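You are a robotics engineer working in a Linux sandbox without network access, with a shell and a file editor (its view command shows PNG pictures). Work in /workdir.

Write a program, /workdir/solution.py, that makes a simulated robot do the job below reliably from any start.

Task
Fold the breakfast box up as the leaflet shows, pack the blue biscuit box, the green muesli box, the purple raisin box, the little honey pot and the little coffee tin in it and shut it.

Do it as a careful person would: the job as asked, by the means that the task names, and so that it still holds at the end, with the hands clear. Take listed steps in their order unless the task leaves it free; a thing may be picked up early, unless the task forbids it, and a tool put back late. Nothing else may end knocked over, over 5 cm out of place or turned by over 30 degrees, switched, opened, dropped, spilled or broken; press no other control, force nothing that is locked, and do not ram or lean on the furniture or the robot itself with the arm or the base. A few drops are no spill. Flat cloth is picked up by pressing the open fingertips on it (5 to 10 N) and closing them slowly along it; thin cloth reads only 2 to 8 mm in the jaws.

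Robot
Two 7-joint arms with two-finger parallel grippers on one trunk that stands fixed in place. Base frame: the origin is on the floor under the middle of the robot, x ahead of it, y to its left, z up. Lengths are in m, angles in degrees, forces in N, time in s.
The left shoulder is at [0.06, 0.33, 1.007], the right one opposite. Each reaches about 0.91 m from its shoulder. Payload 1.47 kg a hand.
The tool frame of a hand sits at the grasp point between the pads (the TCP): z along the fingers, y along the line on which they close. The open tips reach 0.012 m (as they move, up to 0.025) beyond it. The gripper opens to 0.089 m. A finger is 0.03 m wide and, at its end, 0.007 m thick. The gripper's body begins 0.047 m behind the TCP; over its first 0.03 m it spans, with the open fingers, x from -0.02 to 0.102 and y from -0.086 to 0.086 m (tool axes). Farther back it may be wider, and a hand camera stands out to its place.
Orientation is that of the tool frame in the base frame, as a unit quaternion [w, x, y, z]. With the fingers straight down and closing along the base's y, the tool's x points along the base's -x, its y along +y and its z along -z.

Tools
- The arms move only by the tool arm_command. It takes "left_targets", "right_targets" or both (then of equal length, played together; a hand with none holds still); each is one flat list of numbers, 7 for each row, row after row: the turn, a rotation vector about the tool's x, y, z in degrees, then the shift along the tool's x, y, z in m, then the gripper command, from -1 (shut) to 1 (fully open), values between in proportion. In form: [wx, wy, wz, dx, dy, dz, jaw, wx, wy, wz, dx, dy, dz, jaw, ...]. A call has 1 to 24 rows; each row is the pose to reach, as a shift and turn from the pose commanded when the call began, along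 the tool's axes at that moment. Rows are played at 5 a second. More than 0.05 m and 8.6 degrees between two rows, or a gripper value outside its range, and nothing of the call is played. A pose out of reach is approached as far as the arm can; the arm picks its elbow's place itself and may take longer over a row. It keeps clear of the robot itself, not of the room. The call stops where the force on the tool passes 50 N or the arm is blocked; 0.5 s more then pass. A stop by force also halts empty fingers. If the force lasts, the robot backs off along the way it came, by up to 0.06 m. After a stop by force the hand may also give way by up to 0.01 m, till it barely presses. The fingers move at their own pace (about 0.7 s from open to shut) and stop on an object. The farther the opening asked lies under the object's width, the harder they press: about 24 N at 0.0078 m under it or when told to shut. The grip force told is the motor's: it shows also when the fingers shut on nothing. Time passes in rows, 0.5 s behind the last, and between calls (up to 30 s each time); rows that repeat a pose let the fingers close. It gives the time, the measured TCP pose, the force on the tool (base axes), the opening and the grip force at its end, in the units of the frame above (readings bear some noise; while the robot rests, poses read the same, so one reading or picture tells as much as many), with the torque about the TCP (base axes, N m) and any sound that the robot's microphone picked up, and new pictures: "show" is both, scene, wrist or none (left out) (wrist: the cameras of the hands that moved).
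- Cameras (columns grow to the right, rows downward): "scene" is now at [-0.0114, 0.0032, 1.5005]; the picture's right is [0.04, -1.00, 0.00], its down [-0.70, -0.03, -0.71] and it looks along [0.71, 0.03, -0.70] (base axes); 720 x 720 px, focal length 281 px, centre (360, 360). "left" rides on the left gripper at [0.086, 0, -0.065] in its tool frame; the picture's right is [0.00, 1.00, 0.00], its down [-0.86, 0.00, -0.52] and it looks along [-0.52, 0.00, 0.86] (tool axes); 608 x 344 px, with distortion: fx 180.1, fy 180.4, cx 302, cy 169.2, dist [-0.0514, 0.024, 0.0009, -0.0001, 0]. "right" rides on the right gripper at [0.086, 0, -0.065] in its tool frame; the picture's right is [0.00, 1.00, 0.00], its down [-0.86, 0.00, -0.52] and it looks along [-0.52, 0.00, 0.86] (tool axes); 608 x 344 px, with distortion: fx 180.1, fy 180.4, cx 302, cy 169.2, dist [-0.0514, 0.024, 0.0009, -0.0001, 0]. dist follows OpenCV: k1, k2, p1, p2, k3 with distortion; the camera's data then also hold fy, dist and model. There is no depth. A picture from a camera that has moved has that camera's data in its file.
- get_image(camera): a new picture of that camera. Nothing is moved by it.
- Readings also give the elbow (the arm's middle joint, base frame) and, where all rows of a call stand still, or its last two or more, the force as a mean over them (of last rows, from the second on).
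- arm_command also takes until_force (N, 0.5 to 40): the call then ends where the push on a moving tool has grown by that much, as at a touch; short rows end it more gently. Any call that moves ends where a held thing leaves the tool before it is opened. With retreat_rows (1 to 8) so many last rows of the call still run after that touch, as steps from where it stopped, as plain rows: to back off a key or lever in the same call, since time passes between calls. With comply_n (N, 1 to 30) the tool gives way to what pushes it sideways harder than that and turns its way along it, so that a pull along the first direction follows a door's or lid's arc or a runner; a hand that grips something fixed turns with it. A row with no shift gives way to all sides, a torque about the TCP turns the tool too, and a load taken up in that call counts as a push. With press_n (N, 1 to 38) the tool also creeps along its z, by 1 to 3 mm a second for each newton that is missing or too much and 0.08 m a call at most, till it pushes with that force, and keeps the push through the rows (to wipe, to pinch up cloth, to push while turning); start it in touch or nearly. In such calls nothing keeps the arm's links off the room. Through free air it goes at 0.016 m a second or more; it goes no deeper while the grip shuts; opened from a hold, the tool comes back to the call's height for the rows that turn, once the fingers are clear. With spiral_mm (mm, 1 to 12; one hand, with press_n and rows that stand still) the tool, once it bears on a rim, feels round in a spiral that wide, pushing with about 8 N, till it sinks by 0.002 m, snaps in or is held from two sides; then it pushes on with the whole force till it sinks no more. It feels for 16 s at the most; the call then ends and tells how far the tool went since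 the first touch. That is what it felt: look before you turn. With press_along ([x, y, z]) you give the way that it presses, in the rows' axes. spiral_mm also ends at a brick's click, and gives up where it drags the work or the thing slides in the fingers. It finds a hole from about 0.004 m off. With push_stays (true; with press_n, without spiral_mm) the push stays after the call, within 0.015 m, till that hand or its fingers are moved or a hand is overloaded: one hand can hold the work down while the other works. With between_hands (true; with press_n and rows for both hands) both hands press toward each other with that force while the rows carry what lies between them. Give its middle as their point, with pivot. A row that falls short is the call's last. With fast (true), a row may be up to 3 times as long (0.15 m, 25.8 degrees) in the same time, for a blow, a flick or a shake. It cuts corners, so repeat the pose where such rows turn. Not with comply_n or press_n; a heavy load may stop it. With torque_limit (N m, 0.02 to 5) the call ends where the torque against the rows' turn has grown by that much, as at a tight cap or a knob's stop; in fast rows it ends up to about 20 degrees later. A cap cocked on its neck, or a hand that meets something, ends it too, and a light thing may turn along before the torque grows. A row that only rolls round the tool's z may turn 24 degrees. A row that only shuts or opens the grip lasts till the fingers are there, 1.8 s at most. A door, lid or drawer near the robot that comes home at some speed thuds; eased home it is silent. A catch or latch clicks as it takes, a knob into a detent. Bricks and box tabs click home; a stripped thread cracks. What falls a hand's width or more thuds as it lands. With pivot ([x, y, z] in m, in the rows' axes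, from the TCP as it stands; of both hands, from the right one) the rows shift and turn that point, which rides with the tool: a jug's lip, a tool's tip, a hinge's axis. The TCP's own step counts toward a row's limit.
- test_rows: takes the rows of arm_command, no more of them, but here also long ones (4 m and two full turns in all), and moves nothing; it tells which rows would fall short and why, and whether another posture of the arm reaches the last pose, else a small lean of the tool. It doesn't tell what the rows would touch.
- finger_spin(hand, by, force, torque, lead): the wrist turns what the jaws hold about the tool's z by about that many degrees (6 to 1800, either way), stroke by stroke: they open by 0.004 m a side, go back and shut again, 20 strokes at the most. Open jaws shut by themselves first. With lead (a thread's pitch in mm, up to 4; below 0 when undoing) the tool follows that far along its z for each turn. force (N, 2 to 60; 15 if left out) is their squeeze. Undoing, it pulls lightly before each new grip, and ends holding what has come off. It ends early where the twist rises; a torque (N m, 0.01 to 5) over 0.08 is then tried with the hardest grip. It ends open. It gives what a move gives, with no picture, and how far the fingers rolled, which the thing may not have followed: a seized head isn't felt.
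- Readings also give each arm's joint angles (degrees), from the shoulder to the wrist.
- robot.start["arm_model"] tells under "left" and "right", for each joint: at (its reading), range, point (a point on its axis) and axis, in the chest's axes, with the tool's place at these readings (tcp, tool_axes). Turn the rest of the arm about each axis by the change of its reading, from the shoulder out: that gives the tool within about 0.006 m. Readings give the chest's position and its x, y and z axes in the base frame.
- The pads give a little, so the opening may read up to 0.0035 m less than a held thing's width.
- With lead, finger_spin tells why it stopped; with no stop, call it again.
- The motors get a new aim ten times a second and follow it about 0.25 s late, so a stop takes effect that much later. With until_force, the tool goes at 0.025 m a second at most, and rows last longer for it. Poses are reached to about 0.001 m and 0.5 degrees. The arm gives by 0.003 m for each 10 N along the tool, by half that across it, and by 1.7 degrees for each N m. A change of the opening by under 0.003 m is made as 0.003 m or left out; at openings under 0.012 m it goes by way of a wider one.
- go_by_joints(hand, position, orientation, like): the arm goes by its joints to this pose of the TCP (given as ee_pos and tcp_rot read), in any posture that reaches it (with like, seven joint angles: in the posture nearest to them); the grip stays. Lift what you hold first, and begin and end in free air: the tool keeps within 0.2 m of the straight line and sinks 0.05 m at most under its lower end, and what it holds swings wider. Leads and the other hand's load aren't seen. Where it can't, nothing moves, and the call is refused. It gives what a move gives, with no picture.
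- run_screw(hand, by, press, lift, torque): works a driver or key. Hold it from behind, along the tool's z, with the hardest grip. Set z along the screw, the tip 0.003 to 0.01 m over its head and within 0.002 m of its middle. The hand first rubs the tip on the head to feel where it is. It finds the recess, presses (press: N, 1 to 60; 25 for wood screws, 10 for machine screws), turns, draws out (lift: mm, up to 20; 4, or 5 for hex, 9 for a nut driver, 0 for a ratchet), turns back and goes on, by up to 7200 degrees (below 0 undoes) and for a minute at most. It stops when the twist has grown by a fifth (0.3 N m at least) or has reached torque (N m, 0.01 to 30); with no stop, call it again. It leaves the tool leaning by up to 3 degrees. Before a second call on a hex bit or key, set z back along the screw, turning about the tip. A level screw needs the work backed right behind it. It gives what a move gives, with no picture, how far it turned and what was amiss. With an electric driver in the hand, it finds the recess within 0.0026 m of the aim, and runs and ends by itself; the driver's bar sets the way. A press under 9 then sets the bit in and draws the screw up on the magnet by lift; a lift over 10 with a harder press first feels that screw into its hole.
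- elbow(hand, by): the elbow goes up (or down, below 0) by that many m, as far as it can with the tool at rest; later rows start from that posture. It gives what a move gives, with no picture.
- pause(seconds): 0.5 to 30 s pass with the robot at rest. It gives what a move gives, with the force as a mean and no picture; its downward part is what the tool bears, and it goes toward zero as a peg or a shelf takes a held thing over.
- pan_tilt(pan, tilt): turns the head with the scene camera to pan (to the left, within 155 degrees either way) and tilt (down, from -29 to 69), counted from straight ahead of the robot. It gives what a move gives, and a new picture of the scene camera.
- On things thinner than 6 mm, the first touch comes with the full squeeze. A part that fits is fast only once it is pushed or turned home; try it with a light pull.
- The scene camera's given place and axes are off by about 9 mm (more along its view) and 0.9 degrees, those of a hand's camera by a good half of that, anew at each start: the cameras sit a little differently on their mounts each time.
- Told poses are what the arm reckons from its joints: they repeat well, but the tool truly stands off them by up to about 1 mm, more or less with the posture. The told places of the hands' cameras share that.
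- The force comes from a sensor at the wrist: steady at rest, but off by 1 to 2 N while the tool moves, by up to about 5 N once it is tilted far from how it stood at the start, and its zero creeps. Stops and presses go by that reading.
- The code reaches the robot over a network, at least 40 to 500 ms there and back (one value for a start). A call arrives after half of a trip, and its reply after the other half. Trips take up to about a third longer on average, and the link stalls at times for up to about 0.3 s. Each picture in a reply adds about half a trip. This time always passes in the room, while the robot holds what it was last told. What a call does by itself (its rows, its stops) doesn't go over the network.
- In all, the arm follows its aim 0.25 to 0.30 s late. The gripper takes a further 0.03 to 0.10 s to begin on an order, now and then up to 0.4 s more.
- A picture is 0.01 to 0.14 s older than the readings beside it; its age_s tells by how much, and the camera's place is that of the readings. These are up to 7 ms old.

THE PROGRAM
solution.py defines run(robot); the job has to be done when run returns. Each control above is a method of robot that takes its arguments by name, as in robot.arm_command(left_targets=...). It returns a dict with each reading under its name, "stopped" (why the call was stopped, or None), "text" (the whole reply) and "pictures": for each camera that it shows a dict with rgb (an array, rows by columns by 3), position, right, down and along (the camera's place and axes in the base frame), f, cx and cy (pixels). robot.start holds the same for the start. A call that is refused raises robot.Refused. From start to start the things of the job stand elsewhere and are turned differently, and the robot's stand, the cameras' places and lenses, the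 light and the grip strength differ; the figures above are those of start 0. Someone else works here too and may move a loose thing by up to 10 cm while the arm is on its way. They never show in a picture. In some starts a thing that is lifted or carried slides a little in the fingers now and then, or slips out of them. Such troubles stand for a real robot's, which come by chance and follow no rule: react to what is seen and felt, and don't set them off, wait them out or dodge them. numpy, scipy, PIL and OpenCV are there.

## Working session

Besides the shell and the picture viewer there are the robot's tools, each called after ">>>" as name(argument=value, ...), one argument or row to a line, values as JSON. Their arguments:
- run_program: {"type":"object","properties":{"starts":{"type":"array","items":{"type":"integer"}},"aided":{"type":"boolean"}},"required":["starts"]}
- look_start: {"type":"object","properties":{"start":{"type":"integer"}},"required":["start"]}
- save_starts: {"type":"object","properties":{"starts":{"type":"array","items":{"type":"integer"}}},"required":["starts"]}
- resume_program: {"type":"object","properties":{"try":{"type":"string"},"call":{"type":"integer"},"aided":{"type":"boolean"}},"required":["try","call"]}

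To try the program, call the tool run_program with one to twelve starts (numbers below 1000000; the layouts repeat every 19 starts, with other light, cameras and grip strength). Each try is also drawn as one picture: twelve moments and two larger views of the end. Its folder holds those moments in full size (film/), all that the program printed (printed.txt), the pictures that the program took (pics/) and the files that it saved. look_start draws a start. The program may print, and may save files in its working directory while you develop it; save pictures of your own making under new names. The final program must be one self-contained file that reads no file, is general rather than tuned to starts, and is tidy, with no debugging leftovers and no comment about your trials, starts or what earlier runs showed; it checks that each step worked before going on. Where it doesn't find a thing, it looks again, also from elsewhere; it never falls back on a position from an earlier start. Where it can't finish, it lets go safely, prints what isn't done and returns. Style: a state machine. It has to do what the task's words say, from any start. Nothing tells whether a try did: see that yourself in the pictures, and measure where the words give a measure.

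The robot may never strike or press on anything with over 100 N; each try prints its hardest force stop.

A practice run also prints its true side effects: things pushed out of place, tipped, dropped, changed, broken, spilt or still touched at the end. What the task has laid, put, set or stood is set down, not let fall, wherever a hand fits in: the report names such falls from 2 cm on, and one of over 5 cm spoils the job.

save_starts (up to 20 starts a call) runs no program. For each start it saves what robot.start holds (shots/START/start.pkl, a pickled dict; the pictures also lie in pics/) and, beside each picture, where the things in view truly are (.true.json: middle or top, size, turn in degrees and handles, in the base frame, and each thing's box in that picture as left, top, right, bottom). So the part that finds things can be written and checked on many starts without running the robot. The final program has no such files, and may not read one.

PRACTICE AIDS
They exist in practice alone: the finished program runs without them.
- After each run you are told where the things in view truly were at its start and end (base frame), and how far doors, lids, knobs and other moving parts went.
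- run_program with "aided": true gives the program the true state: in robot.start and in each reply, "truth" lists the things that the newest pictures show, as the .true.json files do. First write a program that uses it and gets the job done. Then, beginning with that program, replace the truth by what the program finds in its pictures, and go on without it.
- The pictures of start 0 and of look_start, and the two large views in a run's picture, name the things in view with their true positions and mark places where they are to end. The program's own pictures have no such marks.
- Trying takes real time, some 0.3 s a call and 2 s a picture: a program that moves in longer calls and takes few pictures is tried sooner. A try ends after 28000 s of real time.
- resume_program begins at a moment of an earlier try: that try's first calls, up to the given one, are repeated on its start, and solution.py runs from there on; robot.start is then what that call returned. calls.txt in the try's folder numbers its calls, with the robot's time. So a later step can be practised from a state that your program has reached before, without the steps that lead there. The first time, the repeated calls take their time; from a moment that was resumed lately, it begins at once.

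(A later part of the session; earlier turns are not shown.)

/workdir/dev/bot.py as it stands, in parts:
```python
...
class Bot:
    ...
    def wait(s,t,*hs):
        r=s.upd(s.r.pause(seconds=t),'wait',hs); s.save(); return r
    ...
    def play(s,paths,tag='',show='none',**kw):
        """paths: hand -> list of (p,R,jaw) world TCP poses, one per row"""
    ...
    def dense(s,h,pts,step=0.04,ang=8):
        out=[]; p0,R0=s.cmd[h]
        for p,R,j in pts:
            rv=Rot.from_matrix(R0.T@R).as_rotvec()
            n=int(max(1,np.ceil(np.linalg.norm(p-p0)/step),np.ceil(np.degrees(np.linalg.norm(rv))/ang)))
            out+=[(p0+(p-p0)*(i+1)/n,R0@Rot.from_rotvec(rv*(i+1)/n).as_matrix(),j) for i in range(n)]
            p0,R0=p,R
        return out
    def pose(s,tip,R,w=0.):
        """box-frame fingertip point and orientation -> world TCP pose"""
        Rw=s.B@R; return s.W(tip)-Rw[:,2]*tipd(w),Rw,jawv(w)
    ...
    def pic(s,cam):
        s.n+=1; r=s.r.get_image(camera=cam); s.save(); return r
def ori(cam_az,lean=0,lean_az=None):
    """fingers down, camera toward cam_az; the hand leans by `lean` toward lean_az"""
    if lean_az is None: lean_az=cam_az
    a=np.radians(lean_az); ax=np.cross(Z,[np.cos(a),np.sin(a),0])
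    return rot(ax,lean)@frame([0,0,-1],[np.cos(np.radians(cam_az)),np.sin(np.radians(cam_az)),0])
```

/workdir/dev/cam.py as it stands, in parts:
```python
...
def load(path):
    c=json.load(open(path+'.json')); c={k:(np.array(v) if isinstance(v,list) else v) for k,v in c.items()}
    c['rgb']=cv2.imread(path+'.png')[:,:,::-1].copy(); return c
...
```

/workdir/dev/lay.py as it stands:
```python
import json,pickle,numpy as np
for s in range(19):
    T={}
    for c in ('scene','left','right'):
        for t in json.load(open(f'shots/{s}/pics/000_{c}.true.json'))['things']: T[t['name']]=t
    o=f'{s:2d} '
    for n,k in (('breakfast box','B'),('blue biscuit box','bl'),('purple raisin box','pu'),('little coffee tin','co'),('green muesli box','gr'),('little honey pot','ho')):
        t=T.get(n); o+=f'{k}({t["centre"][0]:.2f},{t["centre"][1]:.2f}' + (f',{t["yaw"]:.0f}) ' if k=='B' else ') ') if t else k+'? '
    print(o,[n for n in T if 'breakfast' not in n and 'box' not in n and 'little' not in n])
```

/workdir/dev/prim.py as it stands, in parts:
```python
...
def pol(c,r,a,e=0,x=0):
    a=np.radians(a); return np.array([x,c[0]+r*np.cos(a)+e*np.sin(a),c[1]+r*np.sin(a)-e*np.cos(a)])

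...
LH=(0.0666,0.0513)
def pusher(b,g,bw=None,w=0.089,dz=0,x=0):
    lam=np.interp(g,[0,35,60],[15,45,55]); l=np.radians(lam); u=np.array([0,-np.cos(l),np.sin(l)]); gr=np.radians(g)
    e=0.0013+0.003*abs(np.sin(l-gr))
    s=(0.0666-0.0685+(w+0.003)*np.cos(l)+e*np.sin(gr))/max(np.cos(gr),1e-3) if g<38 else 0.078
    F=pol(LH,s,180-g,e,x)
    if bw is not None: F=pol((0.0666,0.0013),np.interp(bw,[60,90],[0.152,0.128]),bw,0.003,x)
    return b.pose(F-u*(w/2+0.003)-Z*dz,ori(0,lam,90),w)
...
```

```bash
cd /workdir; cat dev/prim.py; echo ------; cat solution.py; echo -----; cat dev/cam.py; cat dev/view.py
```

```text
from bot import *
def dirv(az): return np.array([np.cos(np.radians(az)),np.sin(np.radians(az)),0])
def low(R,w=0.):
    """how far the lowest corner of the fingertips lies under their middle"""
    return 0.015*abs(R[2,0])+(w/2+0.0063)*abs(R[2,1])
def hold(b,h,xy,R,F=17):
    z=0.0026+low(R)
    b.go(h,[[*xy,0.075],[*xy,z+0.004]],R)
    rad=b.W([*xy,0])-b.kin[h].pt[0]; rad[2]=0; rad=b.B.T@unit(rad)
    b.go(h,np.array([*xy,z])-F*(0.00033*rad+0.0007*Z),R,step=0.004,tag='hold')
def unhold(b,h,z=0.09):
    R=b.B.T@b.cmd[h][1]; t=b.tip(h,False)
    b.go(h,t+[0,0,0.002],R,step=0.004)
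    b.go(h,[t[0],t[1],z],R,tag='unhold')
class Two:
    def __init__(s,b,h,c,az,w=0.089,cam=1):
        s.b=b;s.h=h;s.c=np.array([*c,0.]);s.n=dirv(az);s.t=np.cross(Z,s.n);s.w=w;s.cam=cam
    def tipR(s,A,B=None):
        if B is None: B=A
        sp=s.w+0.007
        a=s.c+s.n*A[0]+s.t*sp/2+Z*A[1]; c=s.c+s.n*B[0]-s.t*sp/2+Z*B[1]
        y=unit(a-c); x=unit(np.cross(y,Z))
        return (a+c)/2+0.015*x,frame(-np.cross(x,y),x*s.cam)
    def go(s,L,step=0.002,**k):
        P=[s.b.pose(*(s.tipR(*p) if isinstance(p[0],tuple) else s.tipR(p)),s.w) for p in L]
        return s.b.play({s.h:s.b.dense(s.h,P,step,8 if step>0.02 else 2)},**k)
    def lift(s,L,d=0.007,amax=90,parts=1):
        s.go([((L+0.006,0.07),(L+0.014,0.07)),((L+0.006,0.008),(L+0.014,0.008))],0.04)
        s.go([((L+0.006,0.0),(L+0.014,0.0)),((L-d,0.0),(L,0.0005)),((L-d,0.006),(L,0.0005)),((L,0.006),(L-d,0.0005)),((L,0.003),(L-d,0.003))],0.003,tag='catch')
        def arc(a):
            dd=np.interp(a,[0,20,45],[d,d,0.002]); r=np.radians(a); dz=np.interp(a,[10,60,90],[0.005,0.006,0.012])
            return ((L-dd)*np.cos(r),(L-0.3*dd)*np.sin(r)-dz)
        a0=np.degrees(0.009/L)
        A=np.linspace(a0,amax,20)
        for k in np.array_split(A,parts): s.go([arc(a) for a in k],0.012,tag=f'arc{k[-1]:.0f}')
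def side(b,h,sx,t=8):
    T=Two(b,h,(sx*0.1015,0),90-90*sx)
    T.lift(0.0505)
    f=lambda a,r=0.038,e=0.0013:(r*np.cos(np.radians(a))+e*np.sin(np.radians(a)),0.0013+r*np.sin(np.radians(a))-e*np.cos(np.radians(a)))
    T.go([f(a) for a in np.linspace(95,140,8)],0.01,tag='over')
    b.wait(t)
    T.go([f(a) for a in np.linspace(130,90,4)]+[(0.022,0.04),(0.025,0.07)],0.02,tag='release')
def ear(b,h,sx,sy,amax=145,t=3,z=0.014):
    R=ori(90-90*sx)
    def f(a,r=0.040,e=0.0185):
        a=np.radians(a); return [sx*(0.1015-r*np.sin(a)+e*np.cos(a)),sy*(0.0631+r*np.cos(a)+e*np.sin(a)),z]
    p=np.array(f(0))+[sx*0.02,0,0]
    b.go(h,[p+Z*0.06,p],R)
    for a0,a1 in ((0,45),(45,90),(90,amax)):
        b.go(h,[f(a) for a in np.linspace(a0,a1,5)],R,step=0.012,tag=f'ear{a1}')
    b.wait(t)
    b.go(h,[f(a) for a in np.linspace(amax,70,5)]+[f(70)+Z*0.06],R,tag='release')
def uf(a): return np.array([0,-np.cos(np.radians(a)),np.sin(np.radians(a))])
def chain(x,a,be,r=0.012,k=0.7):
    return np.array([x,-0.0666,0.0013])+0.05*uf(a)+0.007*uf(a+k*be)+r*uf(a+be), frame(-uf(a+be),[1,0,0])
def gop(b,h,L,w,step=0.02,**k):
    return b.play({h:b.dense(h,[b.pose(p,R,w) for p,R in L],step)},**k)
def steer(b,h,O,yaw,lift=0.002):
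    p,R=b.meas(h); pl=b.L(p); Rl=b.B.T@R; y0=np.degrees(np.arctan2(b.B[1,0],b.B[0,0])); O0=b.O.copy(); O=np.array([*O,0.74])
    n=int(max(abs(yaw-y0)/4,np.linalg.norm(O-O0)/0.012,2)); P=[]
    for t in np.linspace(0,1,n+1):
        B=rot(Z,y0+(yaw-y0)*t); P.append((O0+(O-O0)*t+B@pl+Z*lift,B@Rl,-1))
    b.play({h:P+[(P[-1][0]-Z*lift,P[-1][1],-1)]},tag='steer'); b.truebox()
def letgo(b,h,z=0.1,w=0.03):
    R=b.B.T@b.cmd[h][1]; t=b.tip(h,False)
    b.go(h,[t+[0,0,0.001]]*3+[[t[0],t[1],z]],R,w=w,tag='letgo')
def flap(b,h,c,az,L,amax,w=0.089,cam=1,t=8,r=0.03):
    T=Two(b,h,c,az,w,cam)
    T.lift(L,d=0.006,parts=2)
    f=lambda a,e=0.0013:(r*np.cos(np.radians(a))+e*np.sin(np.radians(a)),0.0013+r*np.sin(np.radians(a))-e*np.cos(np.radians(a)))
    if amax>95:
        T.go([f(a) for a in np.linspace(95,amax,12)],0.01,tag='over')
        b.wait(t,h)
    T.go([f(a) for a in np.linspace(amax,90,6)]+[(0.032,0.04),(0.035,0.08)],0.02,tag='release')
def tilt(b,h,c,a0,a1,base):
    p,R=base; c=b.W(c); P=[]
    for a in np.linspace(a0,a1,6)[1:]:
        Q=rot(b.B[:,0],a); P.append((c+Q@(p-c),Q@R,-1))
    b.play({h:P},tag='tilt')
def pol(c,r,a,e=0,x=0):
    a=np.radians(a); return np.array([x,c[0]+r*np.cos(a)+e*np.sin(a),c[1]+r*np.sin(a)-e*np.cos(a)])

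def backears(b):
    for sx in (1,-1):
        R=ori(90-90*sx,12,90)
        def f(a,r=0.040,e=0.0185):
            a=np.radians(a); return [sx*(0.1015-r*np.sin(a)+e*np.cos(a)),(0.0631+r*np.cos(a)+e*np.sin(a)),0.02]
        p=np.array(f(70))
        b.jump('left',p+Z*0.08,R,0)
        b.go('left',[p]+[f(a) for a in np.linspace(70,160,10)],R,step=0.02,tag='ear')
        b.wait(5)
        b.go('left',[f(a) for a in np.linspace(160,75,6)]+[p+Z*0.08],R,tag='release')
LH=(0.0666,0.0513)
def pusher(b,g,bw=None,w=0.089,dz=0,x=0):
    lam=np.interp(g,[0,35,60],[15,45,55]); l=np.radians(lam); u=np.array([0,-np.cos(l),np.sin(l)]); gr=np.radians(g)
    e=0.0013+0.003*abs(np.sin(l-gr))
    s=(0.0666-0.0685+(w+0.003)*np.cos(l)+e*np.sin(gr))/max(np.cos(gr),1e-3) if g<38 else 0.078
    F=pol(LH,s,180-g,e,x)
    if bw is not None: F=pol((0.0666,0.0013),np.interp(bw,[60,90],[0.152,0.128]),bw,0.003,x)
    return b.pose(F-u*(w/2+0.003)-Z*dz,ori(0,lam,90),w)
def guide(b,g,f,r=0.03,x=0):
    C=pol(LH,0.123,180-g); ph=180-g+f
    return b.pose(pol(C[1:],r,ph,0.0013+0.0063*abs(np.sin(np.radians(ph-225))),x),ori(0,45,-90),0)
------
import sys; sys.path.insert(0,'/workdir/dev'); sys.dont_write_bytecode=True
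from prim import *
def run(robot):
    b=Bot(robot,('028_start9',181))
    b.go('left',[0,0.25,0.07],ori(0,55,90))
    b.play({'left':b.dense('left',[pusher(b,90,40)])})
    Rh=ori(0,55,-90)
    b.go('right',[[0,-0.075,0.075],[0,-0.068,0.0525]],Rh,w=0.008)
    b.go('right',[[0,-0.065,0.049],[0,-0.065,0.040]],Rh,w=0.008,step=0.003,tag='hold')
    b.play({'left':b.dense('left',[pusher(b,90,a) for a in np.linspace(40,90,10)],0.02)},tag='bw')
    for g0,g1 in ((90,70),(70,50),(50,40)):
        b.play({'left':b.dense('left',[pusher(b,g) for g in np.linspace(g0,g1,6)],0.01)},tag=f'g{g1}')
    b.go('right',[[0,-0.07,0.054],[0,-0.1,0.075]],Rh,w=0.008,step=0.005,tag='off')
    b.play({'right':b.dense('right',[b.pose([0,-0.1,0.145],ori(0,45,-90)),guide(b,40,30)])},tag='over')
    b.play({'right':b.dense('right',[guide(b,40,f) for f in np.linspace(30,85,8)],0.01)},tag='fold')
    G=(40,35,30,26,23,20,17,14)
    for g0,g1 in zip(G,G[1:]):
        gs=np.linspace(g0,g1,4)
        b.play({'left':[pusher(b,g) for g in gs],'right':[guide(b,g,np.interp(g,[23,30,40],[103,97,85]),np.interp(g,[14,23],[0.022,0.03])) for g in gs]},tag=f'g{g1}')
    b.go('right',[[0,-0.07,0.066],[0,-0.10,0.08]],ori(0,45,-90),w=0.0,step=0.005,tag='away')
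    for g0,g1 in ((14,7),(7,0)):
        b.play({'left':b.dense('left',[pusher(b,g) for g in np.linspace(g0,g1,4)],0.01)},tag=f'g{g1}')
    b.play({'left':b.dense('left',[pusher(b,0,dz=0.005)],0.002)},tag=f'press')
    b.wait(8,'left','right')
    for dz in (0,-0.005,-0.02,-0.08): b.play({'left':b.dense('left',[pusher(b,0,dz=dz)],0.01)},tag=f'up')
    for i in range(3): b.wait(20)
    b.pic('scene')
-----
import numpy as np, cv2, json
def load(path):
    c=json.load(open(path+'.json')); c={k:(np.array(v) if isinstance(v,list) else v) for k,v in c.items()}
    c['rgb']=cv2.imread(path+'.png')[:,:,::-1].copy(); return c
def project(c,P):
    d=np.asarray(P,float)-c['position']; z=d@c['along']; x=d@c['right']/z; y=d@c['down']/z
    if 'dist' in c:
        k1,k2,p1,p2,k3=c['dist']; r=x*x+y*y; g=1+r*(k1+r*(k2+r*k3))
        x,y=x*g+2*p1*x*y+p2*(r+2*x*x),y*g+p1*(r+2*y*y)+2*p2*x*y
    return np.stack([c['cx']+c['f']*x,c['cy']+c.get('fy',c['f'])*y],-1)
def ortho(c,O,B,xr,yr,z,res):
    X,Y=np.meshgrid(np.arange(xr[0],xr[1],res),np.arange(yr[1],yr[0],-res))
    P=O+np.stack([X,Y,np.full_like(X,z)],-1)@B.T
    uv=project(c,P).astype(np.float32)
    return cv2.remap(c['rgb'],uv[...,0],uv[...,1],cv2.INTER_CUBIC)
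import sys,cv2,numpy as np
ims=[cv2.imread(p) for p in sys.argv[2:]]
k=float(sys.argv[1])
ims=[cv2.resize(i,None,fx=k,fy=k,interpolation=cv2.INTER_CUBIC) for i in ims]
W=max(i.shape[1] for i in ims); H=max(i.shape[0] for i in ims)
ims=[cv2.copyMakeBorder(i,0,H-i.shape[0],0,W-i.shape[1],0) for i in ims]
c=max(1,min(len(ims),1900//W))
while len(ims)%c: ims.append(ims[0]*0)
cv2.imwrite('/workdir/v/a.png',np.vstack([np.hstack(ims[i:i+c]) for i in range(0,len(ims),c)]))
```

```bash
cd /workdir; cat log.txt; ls runs/029_start9 runs/029_start9/film; cat runs/026_start9/solution.py; python3 dev/lay.py 2>/dev/null | head -60
```

```text
182  l(-0.4,249.7,70.1) F(-0.5,1.1,-0.8) w0.0g22 box(0,0,1),0,0 lidhinge(103,36)
183  l(-0.1,212.7,57.2) F(-1.0,1.4,-1.3) w88.7g0 rW=88 lidhinge(103,36)
184  r(0.6,-68.4,52.5) F(1.0,0.4,0.3) w8.7g0 lidhinge(103,36)
185 hold r(0.7,-64.6,47.5) F(-3.3,-0.7,16.3) w10.9g6 box(1,0,1),0,0 lidhinge(103,36)
186 bw l(0.1,97.2,91.0) F(-0.4,1.7,-0.2) w88.7g0 BW=87 LID=5
187 g70 l(0.3,69.9,86.9) F(0.8,3.0,0.5) w88.7g0 box(1,0,2),0,0 BW=91 LID=18
188 g50 l(0.3,48.1,76.1) F(0.2,2.6,0.3) w88.7g0 LID=38
189 g40 l(0.5,41.0,69.0) F(-0.2,2.6,0.8) w88.7g0 LID=48
190 off r(-0.6,-100.2,75.6) F(1.1,0.5,0.2) w8.7g0 box(1,-2,1),0,0
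191 over r(-0.7,-55.9,141.6) F(1.1,0.5,0.1) w0.0g23 box(1,-3,1),0,0 LID=47
192 fold r(0.1,-50.2,110.6) F(0.6,-1.6,1.9) w0.0g23 box(1,5,1),0,0 LID=53 FL=73
193 g35 l(0.9,38.5,65.1) F(-0.8,4.2,1.0) w88.7g0 r(0.4,-53.9,99.8) F(1.0,-1.7,2.2) w0.0g22 box(1,3,1),0,0 LID=56 FL=78
194 g30 l(1.1,36.4,61.6) F(-1.2,5.1,0.3) w88.7g0 r(0.5,-56.3,87.1) F(0.7,-3.1,2.4) w0.0g23 BW=90 LID=63 FL=80
195 g26 l(0.9,35.2,59.4) F(-0.9,4.4,-0.1) w88.7g0 r(0.4,-57.9,77.7) F(0.8,-3.0,2.1) w0.0g22 BW=88 LID=68
196 g23 l(1.0,34.5,57.5) F(-1.1,5.3,0.8) w88.7g0 r(0.3,-58.3,71.5) F(0.9,-3.1,1.8) w0.0g23 BW=87 LID=73
197 g20 l(0.9,32.4,55.9) F(-0.9,5.1,0.5) w88.7g0 r(0.3,-59.2,67.4) F(0.6,-3.9,1.8) w0.0g23 box(1,1,1),0,0 BW=86 lbE=90 LID=76 rbE=90
198 g17 l(0.9,32.0,56.0) F(-2.1,6.8,2.5) w89.3g0 r(0.9,-59.9,66.1) F(0.0,-3.5,6.3) w0.0g23 box(1,1,2),0,0 lbE=89 rbE=89
199 g14 l(1.5,31.2,57.3) F(-3.8,9.5,7.3) w89.6g1 r(1.5,-61.4,63.7) F(1.2,-4.4,8.5) w0.0g23
200 away r(-0.1,-99.9,80.5) F(1.0,0.6,0.0) w0.0g23 box(1,-1,1),0,0 BW=87 LID=78 FL=46
201 g7 l(0.1,26.8,47.0) F(-0.8,0.5,0.7) w88.7g0 box(0,-1,1),0,0 BW=90 LID=82
202 g0 l(1.2,24.6,45.4) F(-0.6,0.4,5.3) w89.6g1 box(1,-2,1),0,0 lbE=90 LID=86 FL=32 rbE=90
203 press l(1.4,22.8,43.8) F(-1.8,-0.1,8.8) w89.9g2 LID=86 FL=26
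204 wait l(1.5,22.8,43.5) F(-1.4,-0.4,8.2) w89.9g2 r(-0.3,-99.6,80.4) F(1.1,0.6,0.0) w0.0g23 FL=24
205 up l(1.4,24.9,44.4) F(-0.9,0.6,4.3) w89.6g1
206 up l(0.1,25.1,46.3) F(0.1,0.7,0.9) w88.7g0 box(0,-3,1),0,0 LID=86 FL=33
207 up l(0.0,25.2,61.3) F(-0.2,0.7,0.6) w88.7g0 box(0,-7,1),0,0 BW=88 LID=78 FL=35
208 up l(0.7,25.5,121.1) F(-0.2,0.6,-0.1) w88.7g0 box(0,-33,1),0,0 BW=74 LID=57 FL=37 rbE=88
209 wait
210 wait
211 wait
runs/029_start9:
calls.txt
film
film.png
pics
printed.txt
solution.py
states.pkl

runs/029_start9/film:
00_278s.png
01_294s.png
02_335s.png
03_356s.png
04_375s.png
05_395s.png
06_439s.png
07_464s.png
08_489s.png
09_517s.png
10_579s.png
11_580s.png
import sys; sys.path.insert(0,'/workdir/dev'); sys.dont_write_bytecode=True
from prim import *
def run(robot):
    b=Bot(robot,('025_start9',198))
    H=(0.0666,0.0513)
    def lid(a0,a1,s=0.07):
        r=gop(b,'left',[(pol(H,s,a,np.interp(a,[90,180],[0.007,0.0013])),ori(0,np.interp(a,[90,180],[55,10]),90)) for a in np.linspace(a0,a1,4)],0,0.01,tag=f'lid{a1}')
        return np.linalg.norm(r['left_contact_force'])
    Rh=ori(0,45,-90)
    b.go('right',[[0,-0.072,0.056],[0,-0.085,0.07]],Rh,w=0.008,step=0.005,tag='off')
    b.go('right',[[0,-0.085,0.07]]*2,Rh,w=0.0,step=0.005,tag='off')
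    lid(145,152); lid(152,156)
    b.go('right',[[0,-0.07,0.064],[0,-0.057,0.064]],Rh,w=0.0,step=0.005,tag='guide')
    lid(156,160); lid(160,166)
    b.go('right',[[0,-0.07,0.064],[0,-0.10,0.08]],Rh,w=0.0,step=0.005,tag='away')
    A=(166,170,174,178,182,186,190)
    for a0,a1 in zip(A,A[1:]):
        if lid(a0,a1)>20: break
    b.pic('scene')
    b.wait(8,'left','right')
    for z in (0.055,0.06,0.07,0.1,0.16): b.go('left',[0,0.0,z],ori(0,10,90),step=0.005,tag='up')
    b.wait(10)
    b.pic('scene')
 0 B(0.69,-0.18,69) bl(0.64,0.13) pu(0.58,0.37) co(0.61,0.24) gr(0.70,-0.43) ho(0.62,-0.40)  []
 1 B(0.54,-0.08,-108) bl(0.63,0.17) pu(0.70,0.08) co(0.52,0.21) gr(0.47,-0.30) ho(0.46,-0.46)  []
 2 B(0.58,0.00,-63) bl(0.58,0.32) pu(0.73,0.34) co(0.84,0.34) gr(0.68,-0.27) ho(0.82,-0.13)  []
 3 B(0.55,0.09,-115) bl(0.62,0.30) pu(0.78,0.27) co(0.47,0.42) gr(0.69,-0.22) ho(0.61,-0.22)  []
 4 B(0.59,-0.15,-101) bl(0.49,0.08) pu(0.57,0.20) co(0.65,0.05) gr(0.47,-0.39) ho(0.69,-0.38)  []
 5 B(0.50,-0.10,-108) bl(0.52,0.14) pu(0.60,0.11) co(0.77,0.02) gr(0.60,-0.34) ho(0.51,-0.33)  []
 6 B(0.58,-0.10,-84) bl(0.59,0.13) pu(0.69,0.13) co(0.79,0.12) gr(0.59,-0.40) ho(0.67,-0.39)  []
 7 B(0.59,0.08,-86) bl(0.68,0.44) pu(0.70,0.35) co(0.46,0.36) gr(0.60,-0.20) ho(0.51,-0.35)  []
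 8 B(0.57,-0.03,-63) bl(0.52,0.39) pu(0.67,0.27) co(0.47,0.20) gr(0.58,-0.26) ho(0.59,-0.39)  []
 9 B(0.50,-0.08,-84) bl(0.70,0.24) pu(0.58,0.24) co(0.78,0.09) gr(0.62,-0.30) ho(0.54,-0.40)  []
10 B(0.60,-0.03,-82) bl(0.60,0.20) pu(0.81,0.20) co(0.60,0.28) gr(0.59,-0.29) ho(0.72,-0.30)  []
11 B(0.59,0.03,-98) bl(0.50,0.31) pu(0.71,0.21) co(0.64,0.35) gr(0.77,-0.32) ho(0.79,-0.40)  []
12 B(0.56,-0.07,-105) bl(0.47,0.26) pu(0.50,0.17) co(0.61,0.18) gr(0.79,-0.33) ho(0.63,-0.49)  []
13 B(0.63,-0.19,2) bl(0.55,0.18) pu(0.68,0.22) co(0.56,0.36) gr(0.76,-0.48) ho(0.55,-0.43)  []
14 B(0.55,-0.00,-119) bl(0.48,0.44) pu(0.66,0.21) co(0.67,0.37) gr(0.61,-0.37) ho(0.58,-0.23)  []
15 B(0.53,-0.18,-106) bl(0.61,0.14) pu(0.44,0.13) co(0.64,0.03) gr(0.67,-0.46) ho(0.50,-0.41)  []
16 B(0.55,0.07,-106) bl(0.52,0.35) pu(0.64,0.41) co(0.72,0.25) gr(0.72,-0.30) ho(0.53,-0.22)  []
17 B(0.59,-0.03,-114) bl(0.45,0.24) pu(0.69,0.33) co(0.54,0.20) gr(0.38,-0.17) ho(0.46,-0.19)  []
18 B(0.60,-0.20,153) bl(0.63,0.07) pu(0.72,0.04) co(0.42,0.04) gr(0.72,-0.53) ho(0.41,-0.49)  []
```

View /workdir/start0/pics/000_scene.png

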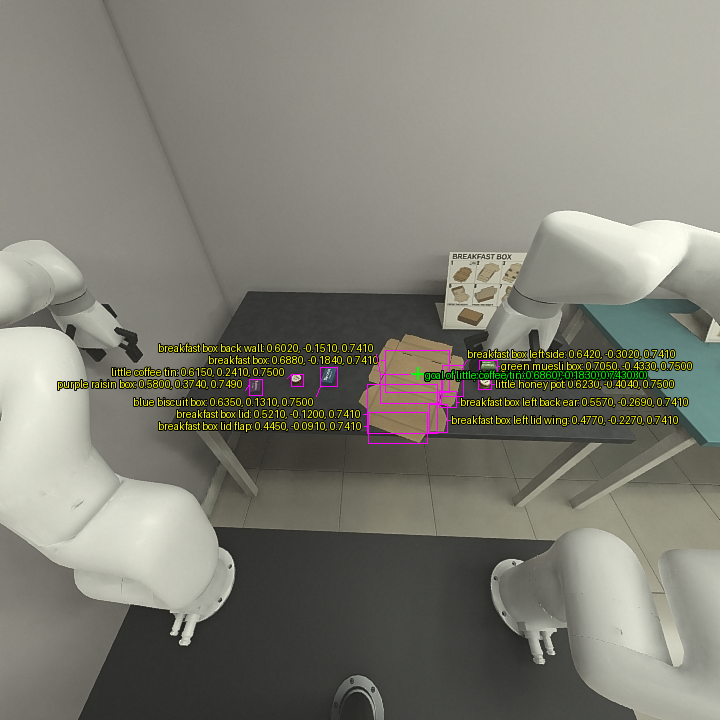

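```bash
cd /workdir; cat >> dev/prim.py <<'EOF'
def horn(b,Y,z,L=62,w=0.025,x=0):
    """pose whose upper finger's leading corner is at (Y,z)"""
    u=np.array([0,np.cos(np.radians(L)),np.sin(np.radians(L))])
    return b.pose(np.array([x,Y,z])-u*(w/2+0.0063),ori(0,L,-90),w)
def hornarc(b,g,f,r=0.033):
    C=pol(LH,0.123,180-g); p=pol(C[1:],r,180-g+f,0.0013)
    return horn(b,p[1],p[2])
EOF
cat > solution.py <<'EOF'
import sys; sys.path.insert(0,'/workdir/dev'); sys.dont_write_bytecode=True
from prim import *
def run(robot):
    b=Bot(robot,('029_start9',190))
    P=lambda h,L,step=0.01,**k: b.play({h:b.dense(h,L,step)},**k)
    P('right',[horn(b,-0.1,0.15),hornarc(b,40,25)],0.04,tag='over')
    P('right',[hornarc(b,40,f) for f in np.linspace(25,92,8)],tag='fold')
    G=(40,35,31,27)
    for g0,g1 in zip(G,G[1:]):
        gs=np.linspace(g0,g1,4)
        b.play({'left':[pusher(b,g) for g in gs],'right':[hornarc(b,g,92) for g in gs]},tag=f'g{g1}')
    for Y in (-0.055,-0.050,-0.046,-0.042,-0.038):
        P('right',[horn(b,Y,0.073)],0.003,tag=f'Y{Y}')
    G=(27,24,21,18,15)
    for g0,g1 in zip(G,G[1:]):
        gs=np.linspace(g0,g1,4)
        b.play({'left':[pusher(b,g) for g in gs],'right':[horn(b,-0.038,np.interp(g,[18,27],[0.064,0.073])) for g in gs]},tag=f'g{g1}')
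    P('right',[horn(b,-0.06,0.064)],0.004,tag='ease')
    P('right',[horn(b,-0.1,0.08)],0.02,tag='away')
    for g0,g1 in ((15,10),(10,5),(5,0)):
        P('left',[pusher(b,g) for g in np.linspace(g0,g1,4)],tag=f'g{g1}')
    P('left',[pusher(b,0,dz=0.005)],0.002,tag=f'press')
    b.wait(8,'left','right')
    for dz in (0,-0.005,-0.02,-0.08): P('left',[pusher(b,0,dz=dz)],tag=f'up')
    for i in range(3): b.wait(20)
    b.pic('scene')
EOF
```

```text
(no output)
```

>>> resume_program(
  try="029_start9",
  call=190,
  aided=true,
)

```text
start 9: the program ran to its end; ended at 588 s after 29 calls; force stops 0; side effects: none; picture: runs/030_start9/film.png
truly, at the start (base frame, m): breakfast box middle [0.5, -0.082, 0.741], turned -84.0 degrees; blue biscuit box middle [0.702, 0.236, 0.75], turned 6.0 degrees; breakfast box inside top [0.501, -0.081, 0.743], turned -84.0 degrees; green muesli box middle [0.622, -0.304, 0.75], turned -153.0 degrees; purple raisin box middle [0.582, 0.238, 0.749], turned 155.0 degrees; little honey pot middle [0.535, -0.399, 0.75], turned 70.0 degrees; little coffee tin middle [0.778, 0.092, 0.75], turned -45.0 degrees; breakfast box right front ear middle [0.42, -0.217, 0.741], turned to -0.0 degrees (shut 90.0, open 0.0); breakfast box right side middle [0.512, -0.208, 0.741], turned to 0.0 degrees (shut 90.0, open 0.0); breakfast box front wall middle [0.408, -0.091, 0.741], turned to -0.0 degrees (shut 90.0, open 0.0); breakfast box wall top middle [0.38, -0.094, 0.741], turned to -0.0 degrees (shut 90.0, open 0.0); breakfast box left back ear middle [0.578, 0.053, 0.741], turned to 0.0 degrees (shut 90.0, open 0.0); breakfast box inner wall middle [0.352, -0.096, 0.741], turned to -0.0 degrees (shut 90.0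, open 0.0); breakfast box left lid wing middle [0.669, 0.051, 0.741], turned to 0.0 degrees (shut 90.0, open 0.0); breakfast box left side middle [0.487, 0.044, 0.741], turned to 0.0 degrees (shut 90.0, open 0.0); breakfast box right back ear middle [0.603, -0.198, 0.741], turned to 0.0 degrees (shut 90.0, open 0.0)
truly, at the end (base frame, m): blue biscuit box middle [0.702, 0.236, 0.75], turned 6.0 degrees; green muesli box middle [0.622, -0.304, 0.75], turned -153.0 degrees; purple raisin box middle [0.582, 0.238, 0.749], turned 155.0 degrees; little honey pot middle [0.535, -0.399, 0.75], turned 70.0 degrees; little coffee tin middle [0.778, 0.092, 0.75], turned -45.0 degrees; breakfast box wall top middle [0.528, -0.202, 0.792], turned to 90.4 degrees (shut 90.0, open 0.0); breakfast box front wall middle [0.528, -0.205, 0.767], turned to 89.4 degrees (shut 90.0, open 0.0); breakfast box inner wall middle [0.528, -0.198, 0.767], turned to 88.8 degrees (shut 90.0, open 0.0); breakfast box lid flap middle [0.528, -0.194, 0.765], turned to 84.6 degrees (shut 90.0, open 0.0); breakfast box lid middle [0.529, -0.131, 0.789], turned to 95.1 degrees (shut 90.0, open 0.0); breakfast box back wall middle [0.529, -0.071, 0.767], turned to 87.6 degrees (shut 90.0, open 0.0); breakfast box right lid wing middle [0.626, -0.134, 0.77], turned to 87.9 degrees (shut 90.0, open 0.0); breakfast box right side middle [0.63, -0.139, 0.767], turned to 89.7 degrees (shut 90.0, open 0.0); breakfast box left side middle [0.427, -0.138, 0.767], turned to 89.7 degrees (shut 90.0, open 0.0); box leaflet middle [0.893, -0.479, 0.873], turned -110.0 degrees
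truly, parts that move: breakfast box right front ear turns from 90 (shut) to 0 (open) degrees: -0 at the start, -0 to 90 on the way, 89.6 at the end; breakfast box right side turns from 90 (shut) to 0 (open) degrees: 0 at the start, 0 to 89.7 on the way, 89.7 at the end; breakfast box front wall turns from 90 (shut) to 0 (open) degrees: -0 at the start, -0 to 90.5 on the way, 89.4 at the end; breakfast box wall top turns from 90 (shut) to 0 (open) degrees: -0 at the start, -0 to 90.6 on the way, 90.4 at the end; breakfast box left back ear turns from 90 (shut) to 0 (open) degrees: 0 at the start, 0 to 93.1 on the way, 89.5 at the end; breakfast box inner wall turns from 90 (shut) to 0 (open) degrees: -0 at the start, -0 to 88.8 on the way, 88.8 at the end; breakfast box left lid wing turns from 90 (shut) to 0 (open) degrees: 0 at the start, 0 to 87.9 on the way, 87.9 at the end; breakfast box left side turns from 90 (shut) to 0 (open) degrees: 0 at the start, 0 to 89.7 on the way, 89.7 at the end
```

```bash
cd /workdir; cat log.txt
```

```text
191 over r(0.3,-68.4,123.6) F(1.1,0.7,0.3) w24.8g0 box(1,-3,1),0,0 LID=47
192 fold r(0.3,-58.4,89.5) F(2.1,-1.5,2.3) w24.8g1 box(1,5,1),0,0 BW=90 LID=53 FL=82
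193 g35 l(0.7,38.4,65.0) F(-0.8,4.2,1.0) w88.7g0 r(-0.3,-63.0,79.1) F(1.3,-1.2,2.1) w24.8g1 box(1,3,1),-1,0 BW=91 LID=57 FL=84
194 g31 l(0.7,35.9,62.9) F(-0.7,4.1,-0.1) w88.7g0 r(-0.2,-65.9,70.2) F(1.0,-1.7,2.1) w24.8g0 box(1,3,1),0,0 LID=61
195 g27 l(0.6,34.0,60.6) F(-0.8,3.6,0.6) w88.7g0 r(-0.2,-68.0,61.8) F(0.9,-1.7,1.9) w24.8g0 LID=65
196 Y-0.055 r(0.1,-65.3,57.1) F(0.6,-2.6,1.8) w24.8g0 BW=90 LID=67 FL=88
197 Y-0.05 r(0.5,-61.0,56.9) F(2.0,-2.8,1.7) w24.8g0 box(1,2,1),0,0 BW=88 LID=68 FL=95
198 Y-0.046 r(0.5,-58.9,57.1) F(1.0,-5.6,3.3) w24.8g0 box(2,2,1),0,0 FL=98
199 Y-0.042 r(1.3,-56.5,56.8) F(1.0,-7.0,2.9) w24.8g1 box(2,4,1),0,0 FL=101
200 Y-0.038 r(1.3,-53.6,57.1) F(1.7,-8.4,2.0) w25.1g2 box(2,7,2),0,0 BW=91 LID=65 FL=105
201 g24 l(2.2,36.5,58.4) F(-1.0,7.8,1.8) w88.7g1 r(1.3,-53.6,54.8) F(0.9,-8.5,4.1) w25.1g0 box(3,7,1),0,0 LID=66
202 g21 l(2.4,36.3,57.2) F(-1.5,8.6,1.5) w89.3g0 r(1.5,-53.6,51.2) F(0.9,-8.9,2.9) w25.1g0 LID=68 FL=104
203 g18 l(2.3,35.4,55.4) F(-1.1,9.6,2.0) w89.3g0 r(1.7,-53.7,48.2) F(0.6,-8.9,1.8) w26.0g1 LID=71 FL=101
204 g15 l(2.5,34.5,53.8) F(-0.8,10.1,3.6) w89.3g1 r(1.8,-53.7,47.7) F(1.4,-8.6,0.9) w26.0g1 box(3,8,1),0,0 LID=74 FL=100
205 ease r(-0.1,-68.7,47.3) F(1.1,0.8,0.3) w24.8g0 box(0,-2,1),0,0 BW=86 lbE=91 LID=78 FL=94 rbE=91
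206 away r(-0.2,-109.4,64.1) F(1.3,0.6,0.2) w24.8g0 lbE=89 rbE=89
207 g10 l(0.9,28.0,49.7) F(-0.5,1.5,1.9) w88.7g0 box(1,-3,1),0,0 LID=82 FL=93
208 g5 l(0.6,26.6,46.0) F(-0.6,0.7,1.6) w88.7g0 box(1,-4,1),0,0 BW=87 LID=87 FL=91
209 g0 l(0.3,25.0,41.3) F(-0.8,0.6,1.3) w88.7g0 box(0,-6,1),0,0 LID=92 FL=88
210 press l(0.8,25.1,37.0) F(-0.9,0.4,2.8) w88.7g0 box(1,-6,1),0,0 LID=95 FL=85
211 wait l(0.8,25.1,36.5) F(-0.5,0.2,2.0) w88.7g0 r(-0.2,-109.1,63.9) F(1.3,0.5,0.3) w24.8g0
212 up l(0.2,25.2,40.8) F(-0.4,0.1,-0.1) w88.7g0 box(1,-5,1),0,0
213 up l(0.2,25.5,46.3) F(-0.3,0.3,-0.4) w88.7g0
214 up l(0.3,25.2,60.9) F(-0.4,0.3,-0.1) w88.7g0
215 up l(0.6,25.5,121.7) F(-0.1,0.3,-0.3) w88.7g0
216 wait
217 wait
218 wait
```

```bash
cd /workdir; ls runs/030_start9/film runs/030_start9/pics | tail -20; python3 - <<'EOF'
import cv2,glob
fs=sorted(glob.glob('/workdir/runs/030_start9/film/*.png'))
im=cv2.imread(fs[-1]); print(im.shape)
EOF
```

```text
runs/030_start9/film:
00_457s.png
01_482s.png
02_482s.png
03_509s.png
04_509s.png
05_546s.png
06_546s.png
07_587s.png
08_587s.png
09_588s.png
10_588s.png
11_588s.png

runs/030_start9/pics:
276_scene.json
276_scene.png
(400, 640, 3)
```

View /workdir/runs/030_start9/film.png

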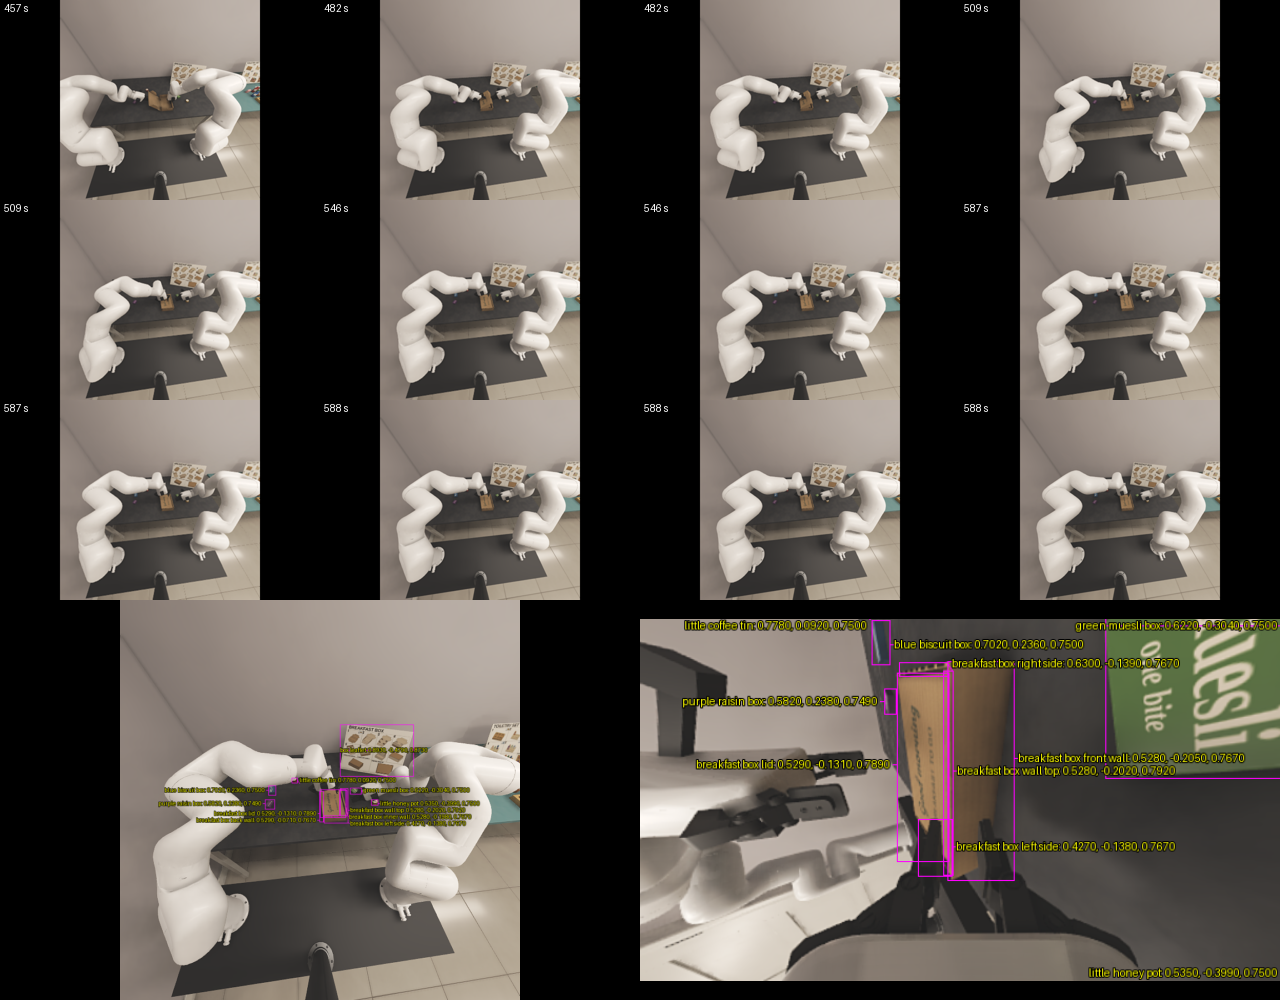

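```bash
cd /workdir; grep -l -i "drag" runs/*/solution.py; cat dev/lay.py; python3 - <<'EOF'
import json,glob
for s in range(19):
    T={}
    for f in glob.glob(f'/workdir/shots/{s}/pics/*.true.json'):
        d=json.load(open(f))
        for t in (d if isinstance(d,list) else d.get('things',[])): T[t['name']]=t
    if s==0: print(list(T)); print(T.get('box leaflet'))
    l=T.get('box leaflet')
    print(s,l and (l['centre'],l['yaw'],l.get('size')))
EOF
```

```text
runs/010_start9/solution.py
import json,pickle,numpy as np
for s in range(19):
    T={}
    for c in ('scene','left','right'):
        for t in json.load(open(f'shots/{s}/pics/000_{c}.true.json'))['things']: T[t['name']]=t
    o=f'{s:2d} '
    for n,k in (('breakfast box','B'),('blue biscuit box','bl'),('purple raisin box','pu'),('little coffee tin','co'),('green muesli box','gr'),('little honey pot','ho')):
        t=T.get(n); o+=f'{k}({t["centre"][0]:.2f},{t["centre"][1]:.2f}' + (f',{t["yaw"]:.0f}) ' if k=='B' else ') ') if t else k+'? '
    print(o,[n for n in T if 'breakfast' not in n and 'box' not in n and 'little' not in n])
['breakfast box', 'blue biscuit box', 'breakfast box inside', 'green muesli box', 'purple raisin box', 'little honey pot', 'little coffee tin', 'breakfast box left lid wing', 'breakfast box left back ear', 'breakfast box lid flap', 'breakfast box lid', 'breakfast box back wall', 'breakfast box left side']
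None
0 None
1 None
2 None
3 None
4 None
5 None
6 None
7 ([0.801, -0.265, 0.873], -85.0, [0.42, 0.193, 0.265])
8 None
9 None
10 None
11 None
12 None
13 None
14 None
15 None
16 None
17 None
18 None
```

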